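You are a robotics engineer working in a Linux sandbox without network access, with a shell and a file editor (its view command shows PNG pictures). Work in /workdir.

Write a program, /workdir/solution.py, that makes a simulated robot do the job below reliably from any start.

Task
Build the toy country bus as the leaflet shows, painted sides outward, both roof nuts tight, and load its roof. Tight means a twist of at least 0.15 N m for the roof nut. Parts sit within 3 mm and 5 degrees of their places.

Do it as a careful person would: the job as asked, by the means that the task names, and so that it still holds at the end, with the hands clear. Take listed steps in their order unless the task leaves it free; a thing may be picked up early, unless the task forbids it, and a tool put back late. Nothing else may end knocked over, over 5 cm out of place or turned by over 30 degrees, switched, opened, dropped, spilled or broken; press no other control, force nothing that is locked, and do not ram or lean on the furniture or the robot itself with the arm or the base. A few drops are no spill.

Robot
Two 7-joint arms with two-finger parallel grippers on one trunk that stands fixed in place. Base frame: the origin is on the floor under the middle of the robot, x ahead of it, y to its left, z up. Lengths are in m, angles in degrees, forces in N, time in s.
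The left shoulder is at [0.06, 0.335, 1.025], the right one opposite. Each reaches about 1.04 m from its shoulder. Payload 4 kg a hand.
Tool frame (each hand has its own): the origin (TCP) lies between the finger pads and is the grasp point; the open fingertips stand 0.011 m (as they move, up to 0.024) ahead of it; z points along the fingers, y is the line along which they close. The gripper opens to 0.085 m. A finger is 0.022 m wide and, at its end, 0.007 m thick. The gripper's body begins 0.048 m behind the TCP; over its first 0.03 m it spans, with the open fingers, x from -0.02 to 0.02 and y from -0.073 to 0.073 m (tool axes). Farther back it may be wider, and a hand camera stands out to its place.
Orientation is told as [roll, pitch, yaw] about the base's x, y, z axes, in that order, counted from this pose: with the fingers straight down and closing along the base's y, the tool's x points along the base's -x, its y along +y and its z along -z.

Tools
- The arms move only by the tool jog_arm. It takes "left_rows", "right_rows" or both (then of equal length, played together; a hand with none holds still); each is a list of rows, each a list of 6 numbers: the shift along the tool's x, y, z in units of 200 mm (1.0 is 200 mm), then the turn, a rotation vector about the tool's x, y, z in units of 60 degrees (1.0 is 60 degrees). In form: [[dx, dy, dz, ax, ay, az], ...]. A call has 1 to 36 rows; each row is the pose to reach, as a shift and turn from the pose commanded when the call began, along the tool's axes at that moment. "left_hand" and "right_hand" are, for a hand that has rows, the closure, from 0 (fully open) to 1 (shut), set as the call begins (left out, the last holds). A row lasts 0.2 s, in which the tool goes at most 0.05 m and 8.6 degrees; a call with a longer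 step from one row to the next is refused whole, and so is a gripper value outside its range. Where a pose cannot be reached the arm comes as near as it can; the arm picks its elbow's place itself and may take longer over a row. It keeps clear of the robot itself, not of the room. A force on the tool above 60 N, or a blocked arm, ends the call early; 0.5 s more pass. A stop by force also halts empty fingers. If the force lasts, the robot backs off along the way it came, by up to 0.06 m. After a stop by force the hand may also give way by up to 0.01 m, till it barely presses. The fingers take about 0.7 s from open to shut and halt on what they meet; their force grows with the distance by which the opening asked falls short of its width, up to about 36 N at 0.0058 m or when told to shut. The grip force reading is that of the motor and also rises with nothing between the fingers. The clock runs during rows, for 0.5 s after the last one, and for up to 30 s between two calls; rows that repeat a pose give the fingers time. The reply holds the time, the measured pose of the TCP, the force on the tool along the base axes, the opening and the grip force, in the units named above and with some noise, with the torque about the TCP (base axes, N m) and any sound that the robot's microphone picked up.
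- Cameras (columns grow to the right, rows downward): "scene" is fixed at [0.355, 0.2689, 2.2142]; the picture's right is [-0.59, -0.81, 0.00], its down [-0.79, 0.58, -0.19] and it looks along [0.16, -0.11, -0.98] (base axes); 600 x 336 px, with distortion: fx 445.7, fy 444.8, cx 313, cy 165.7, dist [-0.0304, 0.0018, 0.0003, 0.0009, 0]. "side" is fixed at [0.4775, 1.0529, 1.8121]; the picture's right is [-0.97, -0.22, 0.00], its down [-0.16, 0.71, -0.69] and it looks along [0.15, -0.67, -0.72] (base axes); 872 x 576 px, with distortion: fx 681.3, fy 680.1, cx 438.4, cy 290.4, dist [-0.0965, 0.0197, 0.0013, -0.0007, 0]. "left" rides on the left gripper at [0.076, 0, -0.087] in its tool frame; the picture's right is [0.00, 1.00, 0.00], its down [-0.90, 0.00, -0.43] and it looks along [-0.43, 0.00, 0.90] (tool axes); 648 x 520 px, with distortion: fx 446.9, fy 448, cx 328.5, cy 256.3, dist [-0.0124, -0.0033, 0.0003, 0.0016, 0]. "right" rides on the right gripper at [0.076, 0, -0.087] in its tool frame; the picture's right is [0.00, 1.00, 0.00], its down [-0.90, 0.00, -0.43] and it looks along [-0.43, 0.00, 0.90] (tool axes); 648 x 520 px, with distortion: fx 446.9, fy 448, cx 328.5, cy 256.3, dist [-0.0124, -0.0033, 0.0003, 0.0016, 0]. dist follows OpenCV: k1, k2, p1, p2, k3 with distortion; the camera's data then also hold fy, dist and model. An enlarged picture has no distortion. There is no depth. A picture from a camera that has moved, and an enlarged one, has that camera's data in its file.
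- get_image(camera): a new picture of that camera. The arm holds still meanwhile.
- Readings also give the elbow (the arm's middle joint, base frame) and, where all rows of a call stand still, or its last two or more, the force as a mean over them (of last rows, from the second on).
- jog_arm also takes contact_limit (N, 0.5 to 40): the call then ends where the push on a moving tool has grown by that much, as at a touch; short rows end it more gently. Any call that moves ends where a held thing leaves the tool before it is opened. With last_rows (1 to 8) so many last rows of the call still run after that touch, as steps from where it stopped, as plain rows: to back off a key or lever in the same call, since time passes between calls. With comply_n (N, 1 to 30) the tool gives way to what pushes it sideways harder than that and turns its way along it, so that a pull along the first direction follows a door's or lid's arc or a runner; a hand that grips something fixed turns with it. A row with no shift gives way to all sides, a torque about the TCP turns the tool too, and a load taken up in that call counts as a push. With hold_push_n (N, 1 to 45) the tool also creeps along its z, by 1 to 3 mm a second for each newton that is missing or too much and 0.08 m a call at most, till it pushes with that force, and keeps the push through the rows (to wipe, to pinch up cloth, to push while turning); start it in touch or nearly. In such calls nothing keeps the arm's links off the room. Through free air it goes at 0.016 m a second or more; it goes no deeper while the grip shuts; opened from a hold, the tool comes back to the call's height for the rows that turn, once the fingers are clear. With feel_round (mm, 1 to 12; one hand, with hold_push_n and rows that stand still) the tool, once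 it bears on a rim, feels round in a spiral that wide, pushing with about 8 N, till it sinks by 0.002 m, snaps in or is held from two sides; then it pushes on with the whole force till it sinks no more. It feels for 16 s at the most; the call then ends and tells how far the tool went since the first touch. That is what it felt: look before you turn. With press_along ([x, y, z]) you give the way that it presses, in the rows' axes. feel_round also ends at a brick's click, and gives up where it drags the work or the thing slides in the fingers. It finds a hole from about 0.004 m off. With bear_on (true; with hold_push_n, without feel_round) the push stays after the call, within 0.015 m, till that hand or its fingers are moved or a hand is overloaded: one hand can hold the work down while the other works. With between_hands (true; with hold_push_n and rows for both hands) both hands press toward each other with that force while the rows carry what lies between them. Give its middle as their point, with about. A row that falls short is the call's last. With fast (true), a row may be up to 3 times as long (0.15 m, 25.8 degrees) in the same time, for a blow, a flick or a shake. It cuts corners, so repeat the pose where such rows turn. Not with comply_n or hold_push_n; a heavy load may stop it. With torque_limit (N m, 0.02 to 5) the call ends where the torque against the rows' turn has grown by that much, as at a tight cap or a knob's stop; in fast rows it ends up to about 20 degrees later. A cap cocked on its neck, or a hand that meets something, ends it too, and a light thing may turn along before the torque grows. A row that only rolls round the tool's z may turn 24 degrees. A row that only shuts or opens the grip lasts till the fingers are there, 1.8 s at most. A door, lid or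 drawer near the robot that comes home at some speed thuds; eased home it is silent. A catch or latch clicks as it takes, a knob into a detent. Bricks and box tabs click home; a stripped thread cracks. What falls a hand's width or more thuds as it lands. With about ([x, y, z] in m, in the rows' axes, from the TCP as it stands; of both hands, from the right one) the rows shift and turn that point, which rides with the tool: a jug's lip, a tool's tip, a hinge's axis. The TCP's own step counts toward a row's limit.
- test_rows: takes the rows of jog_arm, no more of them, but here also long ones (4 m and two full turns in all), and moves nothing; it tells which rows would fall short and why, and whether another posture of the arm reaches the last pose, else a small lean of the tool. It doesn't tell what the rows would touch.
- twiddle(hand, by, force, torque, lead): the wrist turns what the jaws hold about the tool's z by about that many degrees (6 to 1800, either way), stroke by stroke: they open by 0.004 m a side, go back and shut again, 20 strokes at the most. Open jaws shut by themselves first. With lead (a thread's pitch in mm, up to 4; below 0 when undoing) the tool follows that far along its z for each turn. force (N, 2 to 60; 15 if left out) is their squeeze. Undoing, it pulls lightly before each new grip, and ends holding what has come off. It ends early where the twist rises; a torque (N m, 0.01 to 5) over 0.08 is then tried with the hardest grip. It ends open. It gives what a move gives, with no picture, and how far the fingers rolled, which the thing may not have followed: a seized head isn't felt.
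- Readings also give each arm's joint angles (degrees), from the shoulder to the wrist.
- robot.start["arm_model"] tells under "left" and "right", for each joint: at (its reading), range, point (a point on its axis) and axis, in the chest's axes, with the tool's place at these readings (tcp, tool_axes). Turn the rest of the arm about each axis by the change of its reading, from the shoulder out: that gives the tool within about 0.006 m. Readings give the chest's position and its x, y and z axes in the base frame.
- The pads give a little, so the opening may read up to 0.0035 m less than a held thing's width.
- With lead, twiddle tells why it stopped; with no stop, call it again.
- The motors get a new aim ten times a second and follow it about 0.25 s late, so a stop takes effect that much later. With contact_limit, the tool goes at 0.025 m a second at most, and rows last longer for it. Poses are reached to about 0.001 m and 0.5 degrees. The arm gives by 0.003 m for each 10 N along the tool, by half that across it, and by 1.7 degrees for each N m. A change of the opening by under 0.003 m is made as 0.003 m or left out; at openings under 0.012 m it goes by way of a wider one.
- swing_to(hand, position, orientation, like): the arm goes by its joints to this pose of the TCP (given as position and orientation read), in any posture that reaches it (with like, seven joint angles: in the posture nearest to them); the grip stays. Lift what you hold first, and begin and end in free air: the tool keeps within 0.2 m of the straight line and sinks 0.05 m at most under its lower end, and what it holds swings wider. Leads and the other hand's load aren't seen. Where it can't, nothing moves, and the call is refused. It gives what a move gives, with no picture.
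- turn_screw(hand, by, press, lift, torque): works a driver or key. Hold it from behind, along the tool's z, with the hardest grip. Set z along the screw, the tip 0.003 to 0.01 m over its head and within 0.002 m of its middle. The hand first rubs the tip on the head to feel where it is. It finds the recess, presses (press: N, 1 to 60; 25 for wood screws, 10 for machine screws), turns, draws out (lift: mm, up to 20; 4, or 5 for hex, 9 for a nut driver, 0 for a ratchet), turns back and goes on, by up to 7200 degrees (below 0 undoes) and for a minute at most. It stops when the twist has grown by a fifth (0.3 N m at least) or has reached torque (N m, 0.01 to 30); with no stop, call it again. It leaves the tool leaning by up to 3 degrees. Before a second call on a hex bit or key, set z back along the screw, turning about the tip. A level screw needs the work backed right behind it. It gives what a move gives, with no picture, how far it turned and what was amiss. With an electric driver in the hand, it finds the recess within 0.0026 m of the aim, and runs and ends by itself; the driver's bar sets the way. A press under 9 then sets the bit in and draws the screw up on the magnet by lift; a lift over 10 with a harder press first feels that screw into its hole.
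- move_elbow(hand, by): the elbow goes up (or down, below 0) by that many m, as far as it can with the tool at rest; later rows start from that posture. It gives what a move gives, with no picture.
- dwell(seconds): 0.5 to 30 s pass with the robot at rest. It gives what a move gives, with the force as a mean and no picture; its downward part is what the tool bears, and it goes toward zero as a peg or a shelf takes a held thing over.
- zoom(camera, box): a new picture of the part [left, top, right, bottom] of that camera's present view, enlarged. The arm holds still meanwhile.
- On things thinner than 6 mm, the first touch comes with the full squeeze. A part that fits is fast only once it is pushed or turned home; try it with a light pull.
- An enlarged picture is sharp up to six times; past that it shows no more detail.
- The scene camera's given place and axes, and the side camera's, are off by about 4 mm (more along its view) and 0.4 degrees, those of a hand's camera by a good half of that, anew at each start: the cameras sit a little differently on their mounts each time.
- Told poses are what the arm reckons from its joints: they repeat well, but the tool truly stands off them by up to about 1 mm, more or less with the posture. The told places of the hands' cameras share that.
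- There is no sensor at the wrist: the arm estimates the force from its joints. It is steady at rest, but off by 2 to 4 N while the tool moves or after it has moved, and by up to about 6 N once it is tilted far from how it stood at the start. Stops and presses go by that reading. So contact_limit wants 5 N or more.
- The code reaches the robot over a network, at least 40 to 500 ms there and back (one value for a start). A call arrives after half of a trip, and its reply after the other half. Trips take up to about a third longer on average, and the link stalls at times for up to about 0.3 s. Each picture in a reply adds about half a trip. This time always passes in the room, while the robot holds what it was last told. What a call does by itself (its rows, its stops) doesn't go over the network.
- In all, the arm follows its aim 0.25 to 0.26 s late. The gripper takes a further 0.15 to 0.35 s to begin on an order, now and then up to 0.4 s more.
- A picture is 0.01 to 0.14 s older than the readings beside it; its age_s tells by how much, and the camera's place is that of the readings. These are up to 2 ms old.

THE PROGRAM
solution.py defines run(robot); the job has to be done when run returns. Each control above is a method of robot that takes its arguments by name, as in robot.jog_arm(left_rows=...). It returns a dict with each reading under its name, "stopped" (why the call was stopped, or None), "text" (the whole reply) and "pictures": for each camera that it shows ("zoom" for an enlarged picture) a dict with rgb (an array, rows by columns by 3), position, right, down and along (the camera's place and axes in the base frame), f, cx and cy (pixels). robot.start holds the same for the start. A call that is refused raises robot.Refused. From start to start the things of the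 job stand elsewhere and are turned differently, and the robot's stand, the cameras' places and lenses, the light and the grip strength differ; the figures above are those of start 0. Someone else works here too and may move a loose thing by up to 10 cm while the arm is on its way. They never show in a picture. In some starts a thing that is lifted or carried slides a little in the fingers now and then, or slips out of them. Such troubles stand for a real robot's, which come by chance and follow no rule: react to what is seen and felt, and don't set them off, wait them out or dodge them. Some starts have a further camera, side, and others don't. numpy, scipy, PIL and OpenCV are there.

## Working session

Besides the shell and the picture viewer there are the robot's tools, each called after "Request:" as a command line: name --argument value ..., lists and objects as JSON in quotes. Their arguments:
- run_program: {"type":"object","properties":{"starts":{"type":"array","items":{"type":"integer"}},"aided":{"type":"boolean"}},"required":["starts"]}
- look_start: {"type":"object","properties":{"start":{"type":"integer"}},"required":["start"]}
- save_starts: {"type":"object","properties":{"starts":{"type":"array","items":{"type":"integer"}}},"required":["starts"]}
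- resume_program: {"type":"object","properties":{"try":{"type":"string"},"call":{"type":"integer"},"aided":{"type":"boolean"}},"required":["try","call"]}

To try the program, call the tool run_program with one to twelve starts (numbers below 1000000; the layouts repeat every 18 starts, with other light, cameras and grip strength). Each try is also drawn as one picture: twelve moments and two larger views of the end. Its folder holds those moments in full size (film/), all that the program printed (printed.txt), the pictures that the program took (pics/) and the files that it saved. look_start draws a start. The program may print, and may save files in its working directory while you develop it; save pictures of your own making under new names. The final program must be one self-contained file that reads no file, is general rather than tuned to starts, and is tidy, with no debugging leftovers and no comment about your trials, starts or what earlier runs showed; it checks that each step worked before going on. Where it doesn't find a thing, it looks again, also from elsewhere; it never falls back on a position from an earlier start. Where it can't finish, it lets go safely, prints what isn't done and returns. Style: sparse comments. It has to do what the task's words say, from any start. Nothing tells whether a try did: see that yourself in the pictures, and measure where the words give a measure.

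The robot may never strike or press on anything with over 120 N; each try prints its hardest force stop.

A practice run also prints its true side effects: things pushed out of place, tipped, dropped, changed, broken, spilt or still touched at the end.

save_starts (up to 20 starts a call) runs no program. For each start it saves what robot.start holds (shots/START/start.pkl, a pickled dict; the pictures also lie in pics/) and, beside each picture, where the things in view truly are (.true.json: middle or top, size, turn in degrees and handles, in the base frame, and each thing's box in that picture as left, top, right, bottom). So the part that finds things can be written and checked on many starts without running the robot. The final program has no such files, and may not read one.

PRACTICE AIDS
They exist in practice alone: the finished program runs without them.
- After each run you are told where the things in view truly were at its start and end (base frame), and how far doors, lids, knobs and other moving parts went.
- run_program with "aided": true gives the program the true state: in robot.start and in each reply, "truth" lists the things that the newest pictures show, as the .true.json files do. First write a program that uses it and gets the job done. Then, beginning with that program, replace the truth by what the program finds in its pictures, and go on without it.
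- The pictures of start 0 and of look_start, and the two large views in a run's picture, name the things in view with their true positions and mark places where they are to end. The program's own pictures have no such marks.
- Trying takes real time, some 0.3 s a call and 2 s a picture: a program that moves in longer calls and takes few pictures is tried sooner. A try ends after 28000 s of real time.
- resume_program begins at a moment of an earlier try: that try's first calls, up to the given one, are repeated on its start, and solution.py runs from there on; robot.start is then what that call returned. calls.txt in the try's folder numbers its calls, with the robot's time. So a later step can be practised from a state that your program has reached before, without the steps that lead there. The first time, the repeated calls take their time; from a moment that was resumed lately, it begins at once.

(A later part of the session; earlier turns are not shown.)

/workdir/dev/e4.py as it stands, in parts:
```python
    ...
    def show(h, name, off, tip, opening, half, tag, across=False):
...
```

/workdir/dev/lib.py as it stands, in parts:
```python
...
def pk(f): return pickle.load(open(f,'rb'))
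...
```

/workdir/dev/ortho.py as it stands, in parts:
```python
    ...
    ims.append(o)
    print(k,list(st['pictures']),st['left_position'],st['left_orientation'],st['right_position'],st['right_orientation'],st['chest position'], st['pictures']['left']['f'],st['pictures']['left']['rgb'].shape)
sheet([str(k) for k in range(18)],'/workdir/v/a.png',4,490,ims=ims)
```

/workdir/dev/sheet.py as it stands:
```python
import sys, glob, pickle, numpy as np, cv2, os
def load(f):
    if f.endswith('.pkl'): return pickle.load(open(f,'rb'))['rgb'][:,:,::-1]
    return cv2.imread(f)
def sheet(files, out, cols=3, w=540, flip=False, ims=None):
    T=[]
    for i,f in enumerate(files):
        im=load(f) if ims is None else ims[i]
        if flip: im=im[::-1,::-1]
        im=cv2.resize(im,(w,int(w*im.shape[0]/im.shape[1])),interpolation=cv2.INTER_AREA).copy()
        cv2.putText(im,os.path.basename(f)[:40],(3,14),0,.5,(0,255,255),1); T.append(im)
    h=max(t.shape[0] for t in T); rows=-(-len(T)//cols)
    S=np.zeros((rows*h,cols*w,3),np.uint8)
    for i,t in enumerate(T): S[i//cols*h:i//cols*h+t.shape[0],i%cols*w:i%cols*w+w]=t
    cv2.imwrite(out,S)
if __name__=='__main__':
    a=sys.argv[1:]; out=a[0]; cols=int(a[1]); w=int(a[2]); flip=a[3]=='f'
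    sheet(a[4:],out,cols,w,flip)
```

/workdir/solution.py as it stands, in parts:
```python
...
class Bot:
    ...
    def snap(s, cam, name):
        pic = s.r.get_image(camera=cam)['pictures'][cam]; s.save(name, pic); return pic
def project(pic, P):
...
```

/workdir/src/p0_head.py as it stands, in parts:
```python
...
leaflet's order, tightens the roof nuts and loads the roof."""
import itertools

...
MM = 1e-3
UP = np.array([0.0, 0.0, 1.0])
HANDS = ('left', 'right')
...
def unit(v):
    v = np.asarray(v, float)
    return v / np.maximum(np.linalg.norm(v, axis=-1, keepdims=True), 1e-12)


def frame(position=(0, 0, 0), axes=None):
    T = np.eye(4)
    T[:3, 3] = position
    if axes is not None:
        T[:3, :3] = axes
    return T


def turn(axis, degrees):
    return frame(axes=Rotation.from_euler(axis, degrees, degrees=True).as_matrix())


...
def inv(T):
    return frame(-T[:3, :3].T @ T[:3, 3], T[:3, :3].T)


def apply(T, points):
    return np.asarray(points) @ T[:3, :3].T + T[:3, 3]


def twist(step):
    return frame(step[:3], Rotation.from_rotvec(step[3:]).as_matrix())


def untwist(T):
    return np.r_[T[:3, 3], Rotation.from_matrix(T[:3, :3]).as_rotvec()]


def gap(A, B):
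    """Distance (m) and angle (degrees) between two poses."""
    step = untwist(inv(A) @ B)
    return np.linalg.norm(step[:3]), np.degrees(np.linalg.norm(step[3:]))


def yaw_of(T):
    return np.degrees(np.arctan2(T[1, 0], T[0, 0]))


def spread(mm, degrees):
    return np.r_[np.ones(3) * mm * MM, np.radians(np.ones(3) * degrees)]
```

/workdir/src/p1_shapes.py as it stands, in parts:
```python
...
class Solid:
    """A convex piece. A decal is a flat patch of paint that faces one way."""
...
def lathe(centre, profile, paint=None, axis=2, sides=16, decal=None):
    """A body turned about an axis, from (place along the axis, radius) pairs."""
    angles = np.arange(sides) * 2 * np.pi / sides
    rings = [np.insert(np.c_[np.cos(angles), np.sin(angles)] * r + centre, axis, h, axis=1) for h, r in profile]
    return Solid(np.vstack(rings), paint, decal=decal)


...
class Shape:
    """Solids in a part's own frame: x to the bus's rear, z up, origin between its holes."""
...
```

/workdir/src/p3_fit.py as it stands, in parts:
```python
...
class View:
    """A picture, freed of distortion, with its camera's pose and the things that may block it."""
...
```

```bash
cd /workdir; grep -h -o "\[['\"][^]]*\]" runs/*/printed.txt | sort | uniq -c | sort -rn | head -20; grep -h -o "[0-9] [a-z][a-z][a-z ,:;]*[a-z][^[]*$" runs/00[6-9]*/printed.txt | sort | uniq -c | sort -rn | head; head -5 runs/009_start0/calls.txt; tail -30 runs/009_start0/printed.txt | cut -c1-260
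```

```text
      2 ['right hand out of reach, approached as far as the arm can: row 1 (row 1: joint 6 at its end (1 is at the shoulder); short by 0.036 m and 3.0 degrees)']
      2 ['hardest press of base, trunk or arm so far: 49 N', 'stops so far: 3']
      2 ["stopped in row 8 (right hand): the force on the tool changed by as much as was asked; the commanded pose now lies on the row's line, as far along as the tool got"]
      2 ["stopped in row 7 (right hand): the force on the tool changed by as much as was asked; the commanded pose now lies on the row's line, as far along as the tool got"]
      2 ["run"]
      1 ['zoom']
      1 ['the right forearm leant on something, up to 78 N', 'hardest press of base, trunk or arm so far: 71 N', 'stops so far: 7', 'stopped in row 1 (right hand): the arm was blocked (forearm on something outside); the commanded pose is now the measured one']
      1 ['the right forearm leant on something, up to 58 N', 'hardest press of base, trunk or arm so far: 49 N', 'stops so far: 4', 'stopped in row 16 (right hand): the arm was blocked; the commanded pose is now the measured one']
      1 ['the right forearm leant on something, up to 57 N', 'hardest press of base, trunk or arm so far: 52 N', 'stops so far: 5', 'stopped in row 2 (right hand): the arm was blocked; the commanded pose is now the measured one']
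      1 ['the right forearm leant on something, up to 55 N', 'hardest press of base, trunk or arm so far: 52 N', 'stops so far: 6', 'stopped in row 1 (right hand): the arm was blocked (forearm on something outside); the commanded pose is now the measured one']
      1 ['the right forearm leant on something, up to 48 N', 'hardest press of base, trunk or arm so far: 71 N', 'stops so far: 8', 'stopped in row 2 (right hand): the arm was blocked; the commanded pose is now the measured one']
      1 ['the right forearm leant on something, up to 18 N', 'hardest press of base, trunk or arm so far: 52 N', 'stops so far: 5']
      1 ['the right forearm leant on something, up to 17 N', 'hardest press of base, trunk or arm so far: 52 N', 'stops so far: 6']
      1 ['the right forearm leant on something, up to 17 N', 'hardest press of base, trunk or arm so far: 49 N', 'stops so far: 4']
      1 ['the right forearm leant on something, up to 16 N', 'hardest press of base, trunk or arm so far: 52 N', 'stops so far: 6']
      1 ['the right forearm leant on something, up to 16 N', 'hardest press of base, trunk or arm so far: 52 N', 'stops so far: 5']
      1 ['the right forearm leant on something, up to 16 N', 'hardest press of base, trunk or arm so far: 49 N', 'stops so far: 4']
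      1 ['the right forearm leant on something, up to 13 N', 'hardest press of base, trunk or arm so far: 71 N', 'stops so far: 7']
      1 ['the right forearm leant on something, up to 12 N', 'hardest press of base, trunk or arm so far: 71 N', 'stops so far: 7']
      1 ['the left wrist leant on something, up to 9 N', 'stops so far: 1']
      2 6 at its end (1 is at the shoulder); short by 0.036 m and 3.0 degrees)']
      1 6 entries
      1 6 at its end (1 is at the shoulder); short by 0.015 m and 1.0 degrees)']
1 3.0 s jog_arm
2 6.0 s jog_arm
3 9.7 s jog_arm
4 10.9 s jog_arm
5 12.7 s jog_arm
r t 78.2 err [-1.   0.5 -0.1] [ 0.2  0.3 -0.2] q [29.3, 63.4, -8.9, 40.2, 25.5, 57.9, -44.6] F [0.5, 0.8, -2.3] w 0.0081 35.7  
r t 80.3 err [-0.9  0.6  9.8] [ 0.2  0.2 -0.2] q [29.4, 63.7, -8.6, 40.5, 25.5, 57.3, -44.8] F [0.9, 1.2, 0.9] w 0.0081 35.0 stopped in row 7 (right hand): the force on the tool changed by as much as was asked; the commanded pose now lies on the row's line, as
F [-0.3, 2.0, -0.6] [-0.43, -0.28, -0.08]
r t 83.1 err [ 0.3 -0.5  4.7] [ 0.2 -0.1  0.1] q [29.3, 63.4, -8.5, 41.3, 25.7, 56.5, -44.8] F [-0.3, 1.8, 4.8] w 0.0081 35.8  
r t 85.1 err [-0.2 -1.  -0.6] [ 0.1 -0.   0.1] q [29.4, 63.3, -8.5, 41.1, 25.6, 56.9, -44.6] F [1.3, 2.0, -1.5] w 0.0081 36.1  
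r t 86.3 err [-0.6 -0.6 -0.5] [ 0.1 -0.   0.1] q [29.3, 62.9, -8.6, 40.4, 25.4, 57.9, -44.2] F [0.8, 0.5, -1.3] w 0.0081 35.1  
--- offset 0 0
r t 87.2 err [-0.7 -1.4 -1.4] [0.  0.1 0.2] q [29.5, 60.9, -9.0, 37.5, 24.6, 62.7, -42.3] F [0.1, 1.0, -2.4] w 0.0081 35.8  
r t 89.2 err [-0.3 -0.7 -0.3] [ 0.1 -0.   0.1] q [29.6, 62.8, -7.9, 41.7, 25.0, 56.8, -44.6] F [0.6, 0.6, -1.3] w 0.0081 35.7  
r t 91.5 err [-1.5 -0.7  8. ] [0.  0.2 0.1] q [29.7, 63.1, -7.7, 42.1, 25.0, 56.2, -44.8] F [0.0, 0.0, -2.2] w 0.0081 35.5 stopped in row 8 (right hand): the force on the tool changed by as much as was asked; the commanded pose now lies on the row's line, as f
F [-1.9, -0.9, -1.6] [-0.26, 0.11, -0.08]
r t 94.3 err [1.  0.2 2.3] [0.  0.2 0.1] q [29.6, 63.4, -7.7, 41.9, 24.9, 56.1, -44.8] F [-3.8, 0.3, 0.5] w 0.0081 35.6  
r t 96.3 err [1.  0.1 0.6] [ 0.1 -0.   0.1] q [29.6, 62.9, -7.7, 41.9, 24.9, 56.4, -44.6] F [0.5, 0.1, -2.9] w 0.0081 35.6  
r t 97.6 err [1.1 0.  0.7] [ 0.1 -0.   0.1] q [29.6, 62.7, -7.9, 40.5, 24.6, 57.9, -43.9] F [-1.2, 0.7, -1.2] w 0.0081 35.8  
r t 100.6 err [ 2.2  0.3 11.4] [ 0.4 -0.2  0.1] q [29.6, 63.3, -7.5, 41.6, 24.7, 55.9, -44.5] F [-1.5, -0.5, 10.0] w 0.0081 35.6  
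r grip 0.02 -> 0.02 0.1 F [0.5, 1.0, -0.6] 102.2 
r t 103.4 err [ 1.2 -0.3  0.2] [-0.1  0.   0.1] q [29.8, 61.5, -7.8, 37.6, 23.8, 61.7, -42.3] F [0.4, 1.0, -0.7] w 0.02 0.1  
--- drag
r t 104.6 err [ 1.2 -0.5 -0.3] [-0.2 -0.1 -0. ] q [36.9, 68.9, -6.5, 19.7, 23.2, 73.0, -43.8] F [0.6, 0.2, -0.9] w 0.0596 0.0  
r t 107.2 err [ 1.2 -0.6 -0.1] [-0.1 -0.1  0.1] q [36.6, 70.7, -5.3, 29.4, 23.7, 62.0, -47.7] F [-0.5, 1.3, -1.3] w 0.0596 0.1  
r t 109.1 err [ 1.4 -0.1 -0.4] [-0.1 -0.1  0.1] q [36.7, 71.6, -5.1, 30.2, 23.8, 60.5, -48.3] F [0.4, 1.0, -1.2] w 0.0596 0.0  
r grip 0 -> 0.0 26.0 F [1.0, 2.7, 0.9] 110.7 
r t 111.8 err [1.1 3.8 1.5] [ 0.2 -0.4  0.1] q [35.9, 69.3, -4.8, 35.3, 24.1, 57.3, -49.0] F [0.9, 2.8, 0.3] w 0.0 26.1 stopped in row 3 (right hand): the held thing left the tool; the commanded pose is now the measured one ['stopped in row 3 (right hand): the
r t 113.5 err [ 0.2 -1.5  1.4] [ 0.1 -0.  -0.1] q [36.6, 71.0, -4.9, 31.2, 23.6, 60.0, -48.6] F [-1.3, -1.9, 1.5] w 0.0 26.1  
r t 115.3 err [ 1.6 -0.4  1.5] [ 0.3 -0.2 -0. ] q [37.1, 68.9, -4.5, 36.2, 24.0, 57.3, -50.4] F [2.1, 0.4, 2.3] w 0.0 25.9  
r t 117.1 err [-0.6  0.3 -0.2] [0.3 0.1 0.1] q [37.8, 66.9, -4.1, 40.8, 24.2, 55.2, -52.1] F [0.5, 2.3, -0.2] w 0.0 26.2  
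r t 118.5 err [ 0.3 -0.2  0.6] [ 0.2  0.1 -0.2] q [36.7, 66.0, -5.4, 42.8, 24.5, 53.0, -48.3] F [0.5, 0.8, 0.2] w 0.0 26.4  
r grip 0.06 -> 0.0599 0.8 F [1.2, 1.8, -1.2] 120.2 
r t 121.3 err [-0.6  0.6 -0.3] [ 0.   0.2 -0.1] q [37.9, 63.5, -4.8, 33.6, 22.6, 65.6, -48.1] F [-1.3, 0.9, -0.5] w 0.0599 0.0  
real 145.35345029830933
```

```bash
cd /workdir; cat > src/p4_arm.py <<'EOF'


# ---------------------------------------------------------------- the arms

DOWN = np.diag([-1.0, 1.0, -1.0, 1.0])
CAMERA = frame(np.array([75.8, 0, -86.75]) * MM) @ turn('y', -25.48) @ turn('z', 90)
WIDE = 85 * MM
UPPER_ARM, FOREARM, WRIST = 0.4208, 0.3143, 0.3095


class Trouble(Exception):
    """A step that did not work out."""


def tool_pose(position, yaw, lean=(0, 0)):
    """The hand pointing down, rolled by yaw, then tipped by a level rotation vector (degrees)."""
    return twist(np.r_[position, np.radians(lean), 0]) @ turn('z', yaw) @ DOWN


def fingertip(width):
    """How far the fingertips stand ahead of the TCP at this opening."""
    return np.sqrt((57.15 * MM) ** 2 - (width / 2 - 5 * MM) ** 2) - 32.5 * MM


def pads(width):
    half, tip = width / 2 / MM, fingertip(width) / MM
    profile = [(10.85, tip - 37.1), (10.85, tip - 4), (10.3, tip - 2), (8.85, tip - 0.55), (6.85, tip)]
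    return [Solid([(s * x, side * (half + y), z) for x, z in profile for s in (-1, 1) for y in layer])
            for side in (-1, 1) for layer in ((0, 1.5), (1.5, 6.7))]


@functools.lru_cache(None)
def gripper(millimetres):
    """The hand's solids in the tool frame at an opening."""
    h, t = millimetres / 2, fingertip(millimetres * MM) / MM
    links = [(7.5, [(h + 6, t - 6), (h + 13.5, t - 15), (h + 13.5, t - 38), (h + 6, t - 38)]),
             (14.5, [(h + 6, t - 36), (h + 15, t - 33), (h + 33, t - 41), (h + 33, t - 56), (h + 3, t - 50)]),
             (15.0, [(h + 34, t - 42), (h + 20, t - 50), (45, -96), (68, -96), (max(66, h + 34), -68)]),
             (19.5, [(h + 2, t - 38), (h + 15, t - 38), (h + 15, t - 52), (22, -90), (4, -90), (h + 1, t - 48)])]
    fingers = [Solid([(s * x, side * y, z) for y, z in profile for s in (-1, 1)])
               for x, profile in links for side in (-1, 1)]
    camera = Solid([(x, y, z) for x, z in ((58, -93), (88, -80), (104, -110), (85, -140), (30, -140)) for y in (-19, 19)])
    return Shape(pads(millimetres * MM) + fingers + [
        box(22, 40, (-100, -47)), lathe((0, 0), [(-140, 41), (-76, 41)]), box((-58, -28), 19, (-126, -81)), camera,
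        lathe((0, 0), [(-360, 50), (-140, 50)]), box((0, 90), 48, (-200, -133))], spacing=1000)


class Arm:
    def __init__(self, robot, hand):
        self.robot, self.hand = robot, hand
        self.side = 1 if hand == 'left' else -1
        self.shoulder = np.array(robot.start['chest position']) + robot.start['arm_model'][hand]['point'][1]
        self.note(robot.start)
        self.aim, self.readings = self.pose, 1
        self.mount = np.eye(4)
        self.held, self.grasp = None, None

    def note(self, reply):
        turned = Rotation.from_euler('xyz', reply[f'{self.hand}_orientation'], degrees=True)
        self.pose = frame(reply[f'{self.hand}_position'], turned.as_matrix()) @ DOWN
        self.width = reply[f'{self.hand}_gripper_width']
        self.force = np.array(reply[f'{self.hand}_ft_force'])

    def attitude(self, T):
        """The yaw and lean that tool_pose takes, with the yaw within this wrist's travel."""
        axis = np.cross(-UP, T[:3, 2])
        lean = unit(axis) * np.arctan2(np.linalg.norm(axis), -T[2, 2])
        first = -20 * self.side
        return (yaw_of(twist(np.r_[0, 0, 0, -lean]) @ T @ DOWN) - first) % 360 + first, np.degrees(lean[:2])

    def slack(self, T):
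        """How far the pose lies within this arm's reach (m); below zero it is out of reach."""
        reach = T[:3, 3] - WRIST * T[:3, 2] - self.shoulder
        distance = np.linalg.norm(reach)
        slack = UPPER_ARM + FOREARM - 6 * MM - distance
        if slack < 0:
            return slack
        ahead = reach / distance
        along = (UPPER_ARM ** 2 - FOREARM ** 2 + distance ** 2) / (2 * distance)
        elbow = along * ahead + np.sqrt(max(UPPER_ARM ** 2 - along ** 2, 0)) * unit(UP - ahead[2] * ahead)
        bend = np.degrees(np.arccos(np.clip(unit(reach - elbow) @ T[:3, 2], -1, 1)))
        roll = abs(self.attitude(T)[0] - 180 - np.degrees(np.arctan2(reach[1], reach[0])))
        return min(slack, (110 - bend) * 3 * MM, (135 - roll) * 3 * MM, distance - 0.33)

    def line(self, start, goal, step=45 * MM):
        """Poses from one to the other in steps that a row can take."""
        (yaw0, lean0), (yaw1, lean1) = self.attitude(start), self.attitude(goal)
        swing = np.hypot(yaw1 - yaw0, np.linalg.norm(lean1 - lean0))
        shift = goal[:3, 3] - start[:3, 3]
        count = int(max(np.linalg.norm(shift) / step, swing / 7.5)) + 1
        return [tool_pose(start[:3, 3] + s * shift, yaw0 + s * (yaw1 - yaw0), lean0 + s * (lean1 - lean0))
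                for s in np.arange(1, count + 1) / count]

    def follow(self, poses, opening=None, **options):
        """Runs through the poses. Returns why it ended early, or None."""
        if opening is not None:
            options[f'{self.hand}_hand'] = float(np.clip(1 - opening / WIDE, 0, 1))
        count = next((k for k, T in enumerate(poses) if k == 36 or (k and gap(self.aim, T)[1] > 165)), len(poses))
        rows = [(untwist(inv(self.aim) @ T) / np.repeat([0.2, np.pi / 3], 3)).tolist() for T in poses[:count]]
        reply = self.robot.jog_arm(**{f'{self.hand}_rows': rows}, **options)
        self.note(reply)
        stopped = reply['stopped'] or ('out of reach' if 'out of reach' in reply['text'] else None)
        if stopped:
            self.aim, self.readings = self.pose, 0
            return stopped
        self.aim = poses[count - 1]
        return self.follow(poses[count:], **options) if count < len(poses) else None

    def glide(self, goal, opening=None, step=45 * MM, **options):
        return self.follow(self.line(self.aim, goal, step), opening, **options)

    def settle(self):
        """In free air, draws the reckoned command toward the readings; a stop leaves it unsure."""
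        self.readings += 1
        self.aim = self.aim @ twist(untwist(inv(self.aim) @ self.pose) * max(0.15, 1 / (self.readings + 0.3)))

    def jaws(self, opening):
        self.follow([self.aim], opening)
        return self.width

    def picture(self):
        return self.robot.get_image(camera=self.hand)['pictures'][self.hand]

    def view(self, picture):
        """The picture as a view that knows where this hand was."""
        view = View(picture, self.mount)
        view.tool = view.told @ inv(CAMERA)
        view.blockers = [(Shape(gripper(round(self.width / MM)).body[:12], spacing=1000), view.tool)]
        return view

    def calibrate(self, pictures):
        """Finds how the camera sits on its mount from where the open fingers show."""
        views = [View(picture) for picture in pictures]
        for view in views:
            view.pose = CAMERA
        shift, _ = fit(Shape(pads(85.3 * MM), spacing=1.5), np.eye(4), views, spread(1.9, 0.2))
        self.mount = inv(CAMERA) @ inv(shift) @ CAMERA
EOF
sed -i 's/^import itertools/import functools\nimport itertools/' src/p0_head.py
cat > dev/build.sh <<'EOF'
#!/bin/bash
# usage: build.sh [extra files]  -> solution.py
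cd /workdir; cat src/p[0-9]*.py "$@" > solution.py; python3 -m py_compile solution.py && wc -l solution.py
EOF
chmod +x dev/build.sh
cat > dev/e7.py <<'EOF'


import pickle
def run(robot):
    arms={h:Arm(robot,h) for h in HANDS}; rec=[]
    def over(x,y,z,tilt=0):
        T=tool_pose((0,0,0),180,(0,-25.5-tilt)); return frame(np.array([x,y,z])-apply(T,CAMERA[:3,3]))@T
    for h,ys in (('left',(0.1,0.3,0.5)),('right',(0.0,-0.17,-0.34))):
        a=arms[h]
        for y in ys:
            T=over(0.71,y,1.15); r=a.glide(T); a.settle()
            rec.append((h,a.picture(),a.pose)); print(h,y,r,round(a.slack(T),3),gap(T,a.pose))
        a.glide(tool_pose((0.42,0.55*a.side,1.03),180,(0,-15)))
    pickle.dump(rec,open('survey.pkl','wb'))
EOF
dev/build.sh dev/e7.py; cd dev; python3 -c "
from lib import *
print([fingertip(w*MM)/MM for w in (0,10,85)]); print(tool_pose((0,0,0),180,(0,-25))[:3,2])"
```

```text
506 solution.py
[np.float64(24.430857186590824), np.float64(24.65), np.float64(10.626239112633037)]
[ 0.42261826  0.         -0.90630779]
```

Request:
run_program --starts '[0,2,4,8,13,15]'

```text
start 0: the program ran to its end; ended at 25 s after 16 calls; force stops 0; side effects: none; picture: runs/010_start0/film.png
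truly, at the start (base frame, m): bus chassis middle [0.777, 0.073, 0.769], turned -92.0 degrees; radiator grille middle [0.589, 0.514, 0.761], turned -86.0 degrees; bus bonnet middle [0.646, 0.225, 0.76], turned -118.0 degrees; windscreen frame middle [0.598, 0.46, 0.792], turned -77.0 degrees; bus tailboard middle [0.593, 0.385, 0.792], turned -94.0 degrees; green bus seat middle [0.627, -0.077, 0.765], turned -86.0 degrees; orange bus seat middle [0.586, -0.228, 0.765], turned -84.0 degrees; purple bus seat middle [0.614, -0.153, 0.765], turned -116.0 degrees; teal bus seat middle [0.581, -0.297, 0.765], turned -73.0 degrees; bus side board middle [0.578, 0.141, 0.751], turned -91.0 degrees; bus side board middle [0.614, 0.07, 0.751], turned -89.0 degrees; bus roof middle [0.772, 0.416, 0.751], turned -99.0 degrees; roof crest middle [0.586, 0.32, 0.751], turned -56.0 degrees; bus ladder middle [0.569, -0.371, 0.792], turned -86.0 degrees; toy coffee sack middle [0.696, -0.144, 0.755], turned -81.0 degrees; toy orange load middle [0.671, -0.236, 0.754], turned -100.0 degrees
truly, at the end (base frame, m): bus chassis middle [0.777, 0.073, 0.769], turned -92.0 degrees; radiator grille middle [0.589, 0.514, 0.761], turned -86.0 degrees; bus bonnet middle [0.646, 0.225, 0.76], turned -118.0 degrees; windscreen frame middle [0.598, 0.46, 0.792], turned -77.0 degrees; bus tailboard middle [0.593, 0.385, 0.792], turned -94.0 degrees; green bus seat middle [0.627, -0.077, 0.765], turned -86.0 degrees; orange bus seat middle [0.586, -0.228, 0.765], turned -84.0 degrees; purple bus seat middle [0.614, -0.153, 0.765], turned -116.0 degrees; teal bus seat middle [0.581, -0.297, 0.765], turned -73.0 degrees; bus side board middle [0.578, 0.141, 0.751], turned -91.0 degrees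; bus side board middle [0.614, 0.07, 0.751], turned -89.0 degrees; bus roof middle [0.772, 0.416, 0.751], turned -99.0 degrees; roof crest middle [0.586, 0.32, 0.751], turned -56.0 degrees; bus ladder middle [0.569, -0.371, 0.792], turned -86.0 degrees; toy coffee sack middle [0.696, -0.144, 0.755], turned -81.0 degrees; toy orange load middle [0.671, -0.236, 0.754], turned -100.0 degrees
left 0.1 None 0.115 (np.float64(0.0006531233919403616), np.float64(0.1964547263845094))
left 0.3 None 0.16 (np.float64(0.0007691575410542656), np.float64(0.18105122992037037))
left 0.5 None 0.138 (np.float64(0.0005663304941113448), np.float64(0.10672289349449834))
right 0.0 None 0.068 (np.float64(0.0004511496988010564), np.float64(0.2828426406755567))
right -0.17 None 0.136 (np.float64(0.0010399622566751726), np.float64(0.3547261580381527))
right -0.34 None 0.159 (np.float64(0.0007920098510728371), np.float64(0.30000000000000304))

start 2: the program ran to its end; ended at 22 s after 15 calls; force stops 0; side effects: none; picture: runs/010_start2/film.png
truly, at the start (base frame, m): bus chassis middle [0.748, 0.086, 0.769], turned -90.0 degrees; radiator grille middle [0.594, 0.54, 0.761], turned -77.0 degrees; bus bonnet middle [0.582, 0.221, 0.76], turned -58.0 degrees; windscreen frame middle [0.6, 0.453, 0.792], turned -70.0 degrees; bus tailboard middle [0.59, 0.347, 0.792], turned -83.0 degrees; green bus seat middle [0.619, -0.077, 0.765], turned -114.0 degrees; orange bus seat middle [0.592, -0.211, 0.765], turned -79.0 degrees; purple bus seat middle [0.622, -0.149, 0.765], turned -81.0 degrees; teal bus seat middle [0.596, -0.276, 0.765], turned -79.0 degrees; bus side board middle [0.576, 0.065, 0.751], turned -89.0 degrees; bus side board middle [0.612, 0.068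, 0.751], turned -93.0 degrees; bus roof middle [0.798, 0.439, 0.751], turned -61.0 degrees; roof crest middle [0.596, 0.285, 0.751], turned -84.0 degrees; bus ladder middle [0.717, -0.297, 0.792], turned -121.0 degrees; toy coffee sack middle [0.709, -0.149, 0.755], turned -81.0 degrees; toy orange load middle [0.71, -0.227, 0.754], turned -90.0 degrees
truly, at the end (base frame, m): bus chassis middle [0.748, 0.086, 0.769], turned -90.0 degrees; radiator grille middle [0.594, 0.54, 0.761], turned -77.0 degrees; bus bonnet middle [0.582, 0.221, 0.76], turned -58.0 degrees; windscreen frame middle [0.6, 0.453, 0.792], turned -70.0 degrees; bus tailboard middle [0.59, 0.347, 0.792], turned -83.0 degrees; green bus seat middle [0.619, -0.077, 0.765], turned -114.0 degrees; orange bus seat middle [0.592, -0.211, 0.765], turned -79.0 degrees; purple bus seat middle [0.622, -0.149, 0.765], turned -81.0 degrees; teal bus seat middle [0.596, -0.276, 0.765], turned -79.0 degrees; bus side board middle [0.576, 0.065, 0.751], turned -89.0 degrees; bus side board middle [0.612, 0.068, 0.751], turned -93.0 degrees; bus roof middle [0.798, 0.439, 0.751], turned -61.0 degrees; roof crest middle [0.596, 0.285, 0.751], turned -84.0 degrees; bus ladder middle [0.717, -0.297, 0.792], turned -121.0 degrees; toy coffee sack middle [0.709, -0.149, 0.755], turned -81.0 degrees; toy orange load middle [0.71, -0.227, 0.754], turned -90.0 degrees
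left 0.1 None 0.114 (np.float64(0.0005555261317023173), np.float64(0.35053386634650224))
left 0.3 None 0.16 (np.float64(0.0007714233738615166), np.float64(0.36055500081777525))
left 0.5 None 0.138 (np.float64(0.00035357063521745404), np.float64(0.3605550008177908))
right 0.0 out of reach 0.068 (np.float64(0.4223472438787932), np.float64(110.34493752917942))
right -0.17 out of reach 0.135 (np.float64(0.29547994743938294), np.float64(110.31907461400908))
right -0.34 out of reach 0.158 (np.float64(0.23155394477050156), np.float64(110.31907461400908))

start 4: the program ran to its end; ended at 30 s after 16 calls; force stops 0; side effects: none; picture: runs/010_start4/film.png
truly, at the start (base frame, m): bus chassis middle [0.731, 0.081, 0.769], turned -88.0 degrees; radiator grille middle [0.643, 0.557, 0.761], turned -103.0 degrees; bus bonnet middle [0.595, 0.199, 0.76], turned -92.0 degrees; windscreen frame middle [0.594, 0.445, 0.792], turned -107.0 degrees; bus tailboard middle [0.602, 0.391, 0.792], turned -85.0 degrees; green bus seat middle [0.581, -0.082, 0.765], turned -67.0 degrees; orange bus seat middle [0.614, -0.218, 0.765], turned -110.0 degrees; purple bus seat middle [0.582, -0.137, 0.765], turned -89.0 degrees; teal bus seat middle [0.576, -0.296, 0.765], turned -97.0 degrees; bus side board middle [0.575, 0.06, 0.751], turned -90.0 degrees; bus side board middle [0.613, 0.06, 0.751], turned -84.0 degrees; bus roof middle [0.809, 0.429, 0.751], turned -103.0 degrees; roof crest middle [0.599, 0.261, 0.751], turned -93.0 degrees; bus ladder middle [0.587, -0.358, 0.792], turned -124.0 degrees; toy coffee sack middle [0.68, -0.135, 0.755], turned -99.0 degrees; toy orange load middle [0.715, -0.209, 0.754], turned -95.0 degrees
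truly, at the end (base frame, m): bus chassis middle [0.731, 0.081, 0.769], turned -88.0 degrees; radiator grille middle [0.643, 0.557, 0.761], turned -103.0 degrees; bus bonnet middle [0.595, 0.199, 0.76], turned -92.0 degrees; windscreen frame middle [0.594, 0.445, 0.792], turned -107.0 degrees; bus tailboard middle [0.602, 0.391, 0.792], turned -85.0 degrees; green bus seat middle [0.581, -0.082, 0.765], turned -67.0 degrees; orange bus seat middle [0.614, -0.218, 0.765], turned -110.0 degrees; purple bus seat middle [0.582, -0.137, 0.765], turned -89.0 degrees; teal bus seat middle [0.576, -0.296, 0.765], turned -97.0 degrees; bus side board middle [0.575, 0.06, 0.751], turned -90.0 degrees; bus side board middle [0.613, 0.06, 0.751], turned -84.0 degrees; bus roof middle [0.809, 0.429, 0.751], turned -103.0 degrees; roof crest middle [0.599, 0.261, 0.751], turned -93.0 degrees; bus ladder middle [0.587, -0.358, 0.792], turned -124.0 degrees; toy coffee sack middle [0.68, -0.135, 0.755], turned -99.0 degrees; toy orange load middle [0.715, -0.209, 0.754], turned -95.0 degrees
left 0.1 None 0.113 (np.float64(0.0006567291702865301), np.float64(0.28284264067556975))
left 0.3 None 0.158 (np.float64(0.00012571181661436204), np.float64(0.09999999999999447))
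left 0.5 None 0.136 (np.float64(0.00031527852726230803), np.float64(0.14142134726243677))
right 0.0 None 0.069 (np.float64(0.00019791982606319432), np.float64(0.14630627528522694))
right -0.17 None 0.137 (np.float64(0.0011957050930761523), np.float64(0.10000000000000304))
right -0.34 None 0.16 (np.float64(0.0013277391492804436), np.float64(0.25926904096004266))

start 8: the program ran to its end; ended at 30 s after 16 calls; force stops 0; side effects: none; picture: runs/010_start8/film.png
truly, at the start (base frame, m): bus chassis middle [0.75, 0.08, 0.769], turned -95.0 degrees; radiator grille middle [0.667, 0.502, 0.761], turned -108.0 degrees; bus bonnet middle [0.609, 0.213, 0.76], turned -96.0 degrees; windscreen frame middle [0.654, 0.433, 0.792], turned -106.0 degrees; bus tailboard middle [0.675, 0.364, 0.792], turned -89.0 degrees; green bus seat middle [0.578, -0.1, 0.765], turned -83.0 degrees; orange bus seat middle [0.606, -0.225, 0.765], turned -81.0 degrees; purple bus seat middle [0.627, -0.167, 0.765], turned -92.0 degrees; teal bus seat middle [0.577, -0.284, 0.765], turned -94.0 degrees; bus side board middle [0.594, 0.04, 0.751], turned -90.0 degrees; bus side board middle [0.632, 0.067, 0.751], turned -93.0 degrees; bus roof middle [0.814, 0.412, 0.751], turned -84.0 degrees; roof crest middle [0.661, 0.285, 0.751], turned -99.0 degrees; bus ladder middle [0.585, -0.374, 0.792], turned -81.0 degrees; toy coffee sack middle [0.707, -0.154, 0.755], turned -92.0 degrees; toy orange load middle [0.703, -0.289, 0.754], turned -106.0 degrees
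truly, at the end (base frame, m): bus chassis middle [0.75, 0.08, 0.769], turned -95.0 degrees; radiator grille middle [0.667, 0.502, 0.761], turned -108.0 degrees; bus bonnet middle [0.609, 0.213, 0.76], turned -96.0 degrees; windscreen frame middle [0.654, 0.433, 0.792], turned -106.0 degrees; bus tailboard middle [0.675, 0.364, 0.792], turned -89.0 degrees; green bus seat middle [0.578, -0.1, 0.765], turned -83.0 degrees; orange bus seat middle [0.606, -0.225, 0.765], turned -81.0 degrees; purple bus seat middle [0.627, -0.167, 0.765], turned -92.0 degrees; teal bus seat middle [0.577, -0.284, 0.765], turned -94.0 degrees; bus side board middle [0.594, 0.04, 0.751], turned -90.0 degrees; bus side board middle [0.632, 0.067, 0.751], turned -93.0 degrees; bus roof middle [0.814, 0.412, 0.751], turned -84.0 degrees; roof crest middle [0.661, 0.285, 0.751], turned -99.0 degrees; bus ladder middle [0.585, -0.374, 0.792], turned -81.0 degrees; toy coffee sack middle [0.707, -0.154, 0.755], turned -92.0 degrees; toy orange load middle [0.703, -0.289, 0.754], turned -106.0 degrees
left 0.1 None 0.115 (np.float64(0.0005515845264552333), np.float64(0.10672289349449834))
left 0.3 None 0.161 (np.float64(0.001321690119894085), np.float64(0.42621738252797137))
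left 0.5 None 0.138 (np.float64(0.0005360610336969384), np.float64(0.14142134726243677))
right 0.0 None 0.068 (np.float64(0.0004770636477996961), np.float64(0.1414213472624325))
right -0.17 None 0.136 (np.float64(0.0012946575389567135), np.float64(0.2000000000000009))
right -0.34 None 0.159 (np.float64(0.0008098674511846408), np.float64(0.1965348968815452))

start 13: the program ran to its end; ended at 29 s after 16 calls; force stops 0; side effects: none; picture: runs/010_start13/film.png
truly, at the start (base frame, m): bus chassis middle [0.779, 0.06, 0.769], turned -83.0 degrees; radiator grille middle [0.657, 0.516, 0.761], turned -87.0 degrees; bus bonnet middle [0.609, 0.212, 0.76], turned -91.0 degrees; windscreen frame middle [0.664, 0.454, 0.792], turned -69.0 degrees; bus tailboard middle [0.651, 0.355, 0.792], turned -69.0 degrees; green bus seat middle [0.584, -0.069, 0.765], turned -83.0 degrees; orange bus seat middle [0.612, -0.211, 0.765], turned -108.0 degrees; purple bus seat middle [0.59, -0.14, 0.765], turned -93.0 degrees; teal bus seat middle [0.579, -0.277, 0.765], turned -106.0 degrees; bus side board middle [0.55, 0.064, 0.751], turned -91.0 degrees; bus side board middle [0.668, 0.108, 0.751], turned -90.0 degrees; bus roof middle [0.83, 0.43, 0.751], turned -70.0 degrees; roof crest middle [0.611, 0.285, 0.751], turned -106.0 degrees; bus ladder middle [0.626, -0.339, 0.792], turned -113.0 degrees; toy coffee sack middle [0.655, -0.082, 0.755], turned -90.0 degrees; toy orange load middle [0.695, -0.229, 0.754], turned -82.0 degrees
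truly, at the end (base frame, m): bus chassis middle [0.779, 0.06, 0.769], turned -83.0 degrees; radiator grille middle [0.657, 0.516, 0.761], turned -87.0 degrees; bus bonnet middle [0.609, 0.212, 0.76], turned -91.0 degrees; windscreen frame middle [0.664, 0.454, 0.792], turned -69.0 degrees; bus tailboard middle [0.651, 0.355, 0.792], turned -69.0 degrees; green bus seat middle [0.584, -0.069, 0.765], turned -83.0 degrees; orange bus seat middle [0.612, -0.211, 0.765], turned -108.0 degrees; purple bus seat middle [0.59, -0.14, 0.765], turned -93.0 degrees; teal bus seat middle [0.579, -0.277, 0.765], turned -106.0 degrees; bus side board middle [0.55, 0.064, 0.751], turned -91.0 degrees; bus side board middle [0.668, 0.108, 0.751], turned -90.0 degrees; bus roof middle [0.83, 0.43, 0.751], turned -70.0 degrees; roof crest middle [0.611, 0.285, 0.751], turned -106.0 degrees; bus ladder middle [0.626, -0.339, 0.792], turned -113.0 degrees; toy coffee sack middle [0.655, -0.082, 0.755], turned -90.0 degrees; toy orange load middle [0.695, -0.229, 0.754], turned -82.0 degrees
left 0.1 None 0.115 (np.float64(0.0007781345262748157), np.float64(0.2698935473437964))
left 0.3 None 0.161 (np.float64(0.0006917100682021988), np.float64(0.3684879319383329))
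left 0.5 None 0.139 (np.float64(0.0009490120328127783), np.float64(0.14142134726243233))
right 0.0 None 0.068 (np.float64(0.0005321897508150911), np.float64(0.1414213472624325))
right -0.17 None 0.135 (np.float64(0.0006265113660389019), np.float64(0.1414213472624287))
right -0.34 None 0.158 (np.float64(0.001901833190461481), np.float64(0.1414213472624287))

start 15: the program ran to its end; ended at 25 s after 16 calls; force stops 0; side effects: none; picture: runs/010_start15/film.png
truly, at the start (base frame, m): bus chassis middle [0.78, 0.058, 0.769], turned -87.0 degrees; radiator grille middle [0.658, 0.57, 0.761], turned -106.0 degrees; bus bonnet middle [0.636, 0.246, 0.76], turned -87.0 degrees; windscreen frame middle [0.613, 0.447, 0.792], turned -111.0 degrees; bus tailboard middle [0.629, 0.386, 0.792], turned -91.0 degrees; green bus seat middle [0.64, -0.085, 0.765], turned -71.0 degrees; orange bus seat middle [0.578, -0.238, 0.765], turned -91.0 degrees; purple bus seat middle [0.586, -0.174, 0.765], turned -109.0 degrees; teal bus seat middle [0.611, -0.299, 0.765], turned -90.0 degrees; bus side board middle [0.562, 0.024, 0.751], turned -95.0 degrees; bus side board middle [0.648, 0.075, 0.751], turned -88.0 degrees; bus roof middle [0.787, 0.436, 0.751], turned -85.0 degrees; roof crest middle [0.593, 0.325, 0.751], turned -105.0 degrees; bus ladder middle [0.666, -0.367, 0.792], turned -87.0 degrees; toy coffee sack middle [0.693, -0.17, 0.755], turned -85.0 degrees; toy orange load middle [0.717, -0.237, 0.754], turned -86.0 degrees
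truly, at the end (base frame, m): bus chassis middle [0.78, 0.058, 0.769], turned -87.0 degrees; radiator grille middle [0.658, 0.57, 0.761], turned -106.0 degrees; bus bonnet middle [0.636, 0.246, 0.76], turned -87.0 degrees; windscreen frame middle [0.613, 0.447, 0.792], turned -111.0 degrees; bus tailboard middle [0.629, 0.386, 0.792], turned -91.0 degrees; green bus seat middle [0.64, -0.085, 0.765], turned -71.0 degrees; orange bus seat middle [0.578, -0.238, 0.765], turned -91.0 degrees; purple bus seat middle [0.586, -0.174, 0.765], turned -109.0 degrees; teal bus seat middle [0.611, -0.299, 0.765], turned -90.0 degrees; bus side board middle [0.562, 0.024, 0.751], turned -95.0 degrees; bus side board middle [0.648, 0.075, 0.751], turned -88.0 degrees; bus roof middle [0.787, 0.436, 0.751], turned -85.0 degrees; roof crest middle [0.593, 0.325, 0.751], turned -105.0 degrees; bus ladder middle [0.666, -0.367, 0.792], turned -87.0 degrees; toy coffee sack middle [0.693, -0.17, 0.755], turned -85.0 degrees; toy orange load middle [0.717, -0.237, 0.754], turned -86.0 degrees
left 0.1 None 0.115 (np.float64(0.00091119352727772), np.float64(0.10000000000000714))
left 0.3 None 0.161 (np.float64(0.0007686589742515978), np.float64(0.19653489688153875))
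left 0.5 None 0.138 (np.float64(0.00107379593642557), np.float64(0.22360677504511742))
right 0.0 None 0.069 (np.float64(0.0005512447125089292), np.float64(0.18105122992035635))
right -0.17 None 0.137 (np.float64(0.0004639401753371686), np.float64(0.299999999999997))
right -0.34 None 0.161 (np.float64(0.0012650253578811294), np.float64(0.299999999999997))
```

```bash
cd /workdir; ls runs
```

```text
002_start0
003_start0
004_start0
005_start0
006_start0
007_start0
008_start0
009_start0
010_start0
010_start13
010_start15
010_start2
010_start4
010_start8
```

```bash
cd /workdir/dev; python3 - <<'EOF'
from lib import *
for i in range(18):
    s=pk(f'/workdir/shots/{i}/start.pkl')
    print(i,s['left_joint angles'],s['right_joint angles'],s['right_elbow'])
EOF
cat ../runs/010_start2/calls.txt; ls -la --time-style=full-iso ../runs/010_start*/survey.pkl
```

```text
0 [-2.9, 18.1, -39.8, 81.0, 11.6, 84.9, 143.4] [-37.1, 32.5, -74.7, 87.6, 31.4, 83.9, 141.2] [0.2298, -0.471, 1.383]
1 [-17.5, 29.7, -51.1, 85.0, 23.4, 76.5, 144.6] [-26.9, 31.5, -64.3, 84.9, 28.4, 81.3, 141.7] [0.2482, -0.4351, 1.3861]
2 [-1.9, 31.4, -39.4, 75.0, 19.7, 80.3, 143.4] [-48.0, 5.3, -1.9, 95.9, 0.3, 78.7, -134.0] [0.0821, -0.3631, 1.444]
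3 [-9.9, 32.3, -48.5, 79.5, 24.1, 78.8, 141.3] [-3.0, 16.6, -38.2, 78.5, 10.1, 88.4, 145.7] [0.1761, -0.3429, 1.429]
4 [-28.2, 34.6, -70.3, 84.1, 32.6, 83.9, 137.8] [-16.2, 30.3, -53.6, 79.3, 24.2, 82.3, 143.3] [0.257, -0.3959, 1.3912]
5 [-5.3, 29.0, -38.7, 78.7, 18.0, 78.6, 146.6] [-25.9, 31.7, -62.5, 86.2, 28.3, 79.3, 141.6] [0.2508, -0.432, 1.3862]
6 [0.2, 11.1, -25.8, 84.0, 4.8, 85.9, 154.1] [-29.8, 16.5, -64.9, 85.2, 15.0, 87.6, 145.1] [0.155, -0.3951, 1.43]
7 [-27.9, 37.6, -72.4, 86.1, 36.0, 82.4, 134.3] [-41.2, 26.2, -88.4, 87.6, 26.2, 91.3, 133.7] [0.1879, -0.4571, 1.4051]
8 [5.0, 18.8, -30.2, 85.2, 9.5, 78.7, 144.2] [-33.3, 33.1, -72.8, 85.7, 31.6, 84.3, 140.1] [0.2421, -0.4619, 1.3811]
9 [5.7, 21.1, -32.3, 85.2, 11.4, 77.0, 141.2] [-33.0, 21.1, -72.8, 89.6, 20.2, 84.2, 139.2] [0.1771, -0.4179, 1.42]
10 [-8.2, 20.1, -48.1, 82.5, 14.8, 84.0, 140.3] [-22.2, 18.3, -58.8, 88.0, 15.8, 82.5, 142.6] [0.1742, -0.3858, 1.426]
11 [0.3, 16.2, -33.6, 80.0, 8.9, 86.4, 146.5] [-15.5, 28.8, -47.3, 85.6, 21.4, 75.0, 146.2] [0.249, -0.39, 1.3959]
12 [5.6, 21.1, -33.1, 83.6, 11.6, 78.8, 140.9] [-18.1, 29.8, -55.0, 79.7, 24.3, 82.8, 143.7] [0.2518, -0.4008, 1.3919]
13 [6.5, 20.2, -29.9, 85.9, 10.2, 76.7, 142.7] [-41.4, 38.4, -84.2, 91.3, 38.4, 85.3, 135.1] [0.2449, -0.508, 1.358]
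14 [-6.0, 28.4, -38.3, 79.7, 17.5, 77.8, 147.4] [-39.0, 34.8, -83.2, 82.4, 34.5, 92.4, 138.8] [0.236, -0.486, 1.374]
15 [7.1, 16.5, -26.1, 79.5, 7.2, 85.6, 147.2] [-3.1, 18.3, -40.6, 80.2, 11.8, 85.8, 143.1] [0.1869, -0.3438, 1.426]
16 [-7.2, 23.3, -33.2, 78.7, 12.6, 81.7, 154.4] [-15.7, 15.8, -50.1, 83.2, 12.1, 86.6, 145.9] [0.1639, -0.3669, 1.4311]
17 [-5.7, 17.2, -39.5, 88.4, 11.1, 78.3, 145.2] [-37.5, 32.8, -76.2, 86.6, 31.8, 85.4, 141.0] [0.2298, -0.4741, 1.382]
1 5.2 s jog_arm
2 6.4 s jog_arm
3 6.6 s get_image
4 8.3 s jog_arm
5 8.5 s get_image
6 10.3 s jog_arm
7 10.5 s get_image
8 13.2 s jog_arm
9 18.6 s jog_arm
10 18.8 s get_image
11 19.8 s jog_arm
12 19.9 s get_image
13 21.0 s jog_arm
14 21.2 s get_image
15 22.1 s jog_arm
-rw-r--r-- 1 agent agent 6069247 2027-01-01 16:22:51.210811709 +0000 ../runs/010_start0/survey.pkl
-rw-r--r-- 1 agent agent 6069247 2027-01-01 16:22:53.715591336 +0000 ../runs/010_start13/survey.pkl
-rw-r--r-- 1 agent agent 6069247 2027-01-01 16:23:14.436709527 +0000 ../runs/010_start15/survey.pkl
-rw-r--r-- 1 agent agent 6069247 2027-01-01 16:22:49.618811642 +0000 ../runs/010_start2/survey.pkl
-rw-r--r-- 1 agent agent 6069247 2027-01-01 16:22:55.031638507 +0000 ../runs/010_start4/survey.pkl
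-rw-r--r-- 1 agent agent 6069247 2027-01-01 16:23:18.008901822 +0000 ../runs/010_start8/survey.pkl
```

```bash
cd /workdir; python3 - <<'EOF'
s=open('src/p4_arm.py').read()
a=s.index("    def attitude"); b=s.index("    def slack")
s=s[:a]+'''    def attitude(self, T):
        """The yaw and lean that tool_pose takes, with the yaw within the last joint's travel."""
        axis = np.cross(-UP, T[:3, 2])
        lean = unit(axis) * np.arctan2(np.linalg.norm(axis), -T[2, 2])
        middle = 180 + self.bearing(T) - (self.side * self.roll if T is self.aim else 0)
        yaw = yaw_of(twist(np.r_[0, 0, 0, -lean]) @ T @ DOWN)
        return middle + wrap(yaw - middle), np.degrees(lean[:2])

    def bearing(self, T):
        x, y, _ = T[:3, 3] - WRIST * T[:3, 2] - self.shoulder
        return np.degrees(np.arctan2(y, x))

'''+s[b:]
s=s.replace("- 180 - np.degrees(np.arctan2(reach[1], reach[0])))","- 180 - self.bearing(T))")
s=s.replace("        self.force = np.array","        self.roll = reply[f'{self.hand}_joint angles'][6]\n        self.force = np.array")
open('src/p4_arm.py','w').write(s)
s=open('src/p0_head.py').read()
s=s.replace("def spread(","def wrap(degrees):\n    return (degrees + 180) % 360 - 180\n\n\ndef spread(")
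open('src/p0_head.py','w').write(s)
EOF
cd dev; python3 - <<'EOF'
from lib import *
rec=pk('/workdir/runs/010_start13/survey.pkl')
sheet([f'{r[0]}' for r in rec],'/workdir/v/a.png',3,648,ims=[r[1]['rgb'][:,:,::-1] for r in rec])
EOF
```

```text
(no output)
```

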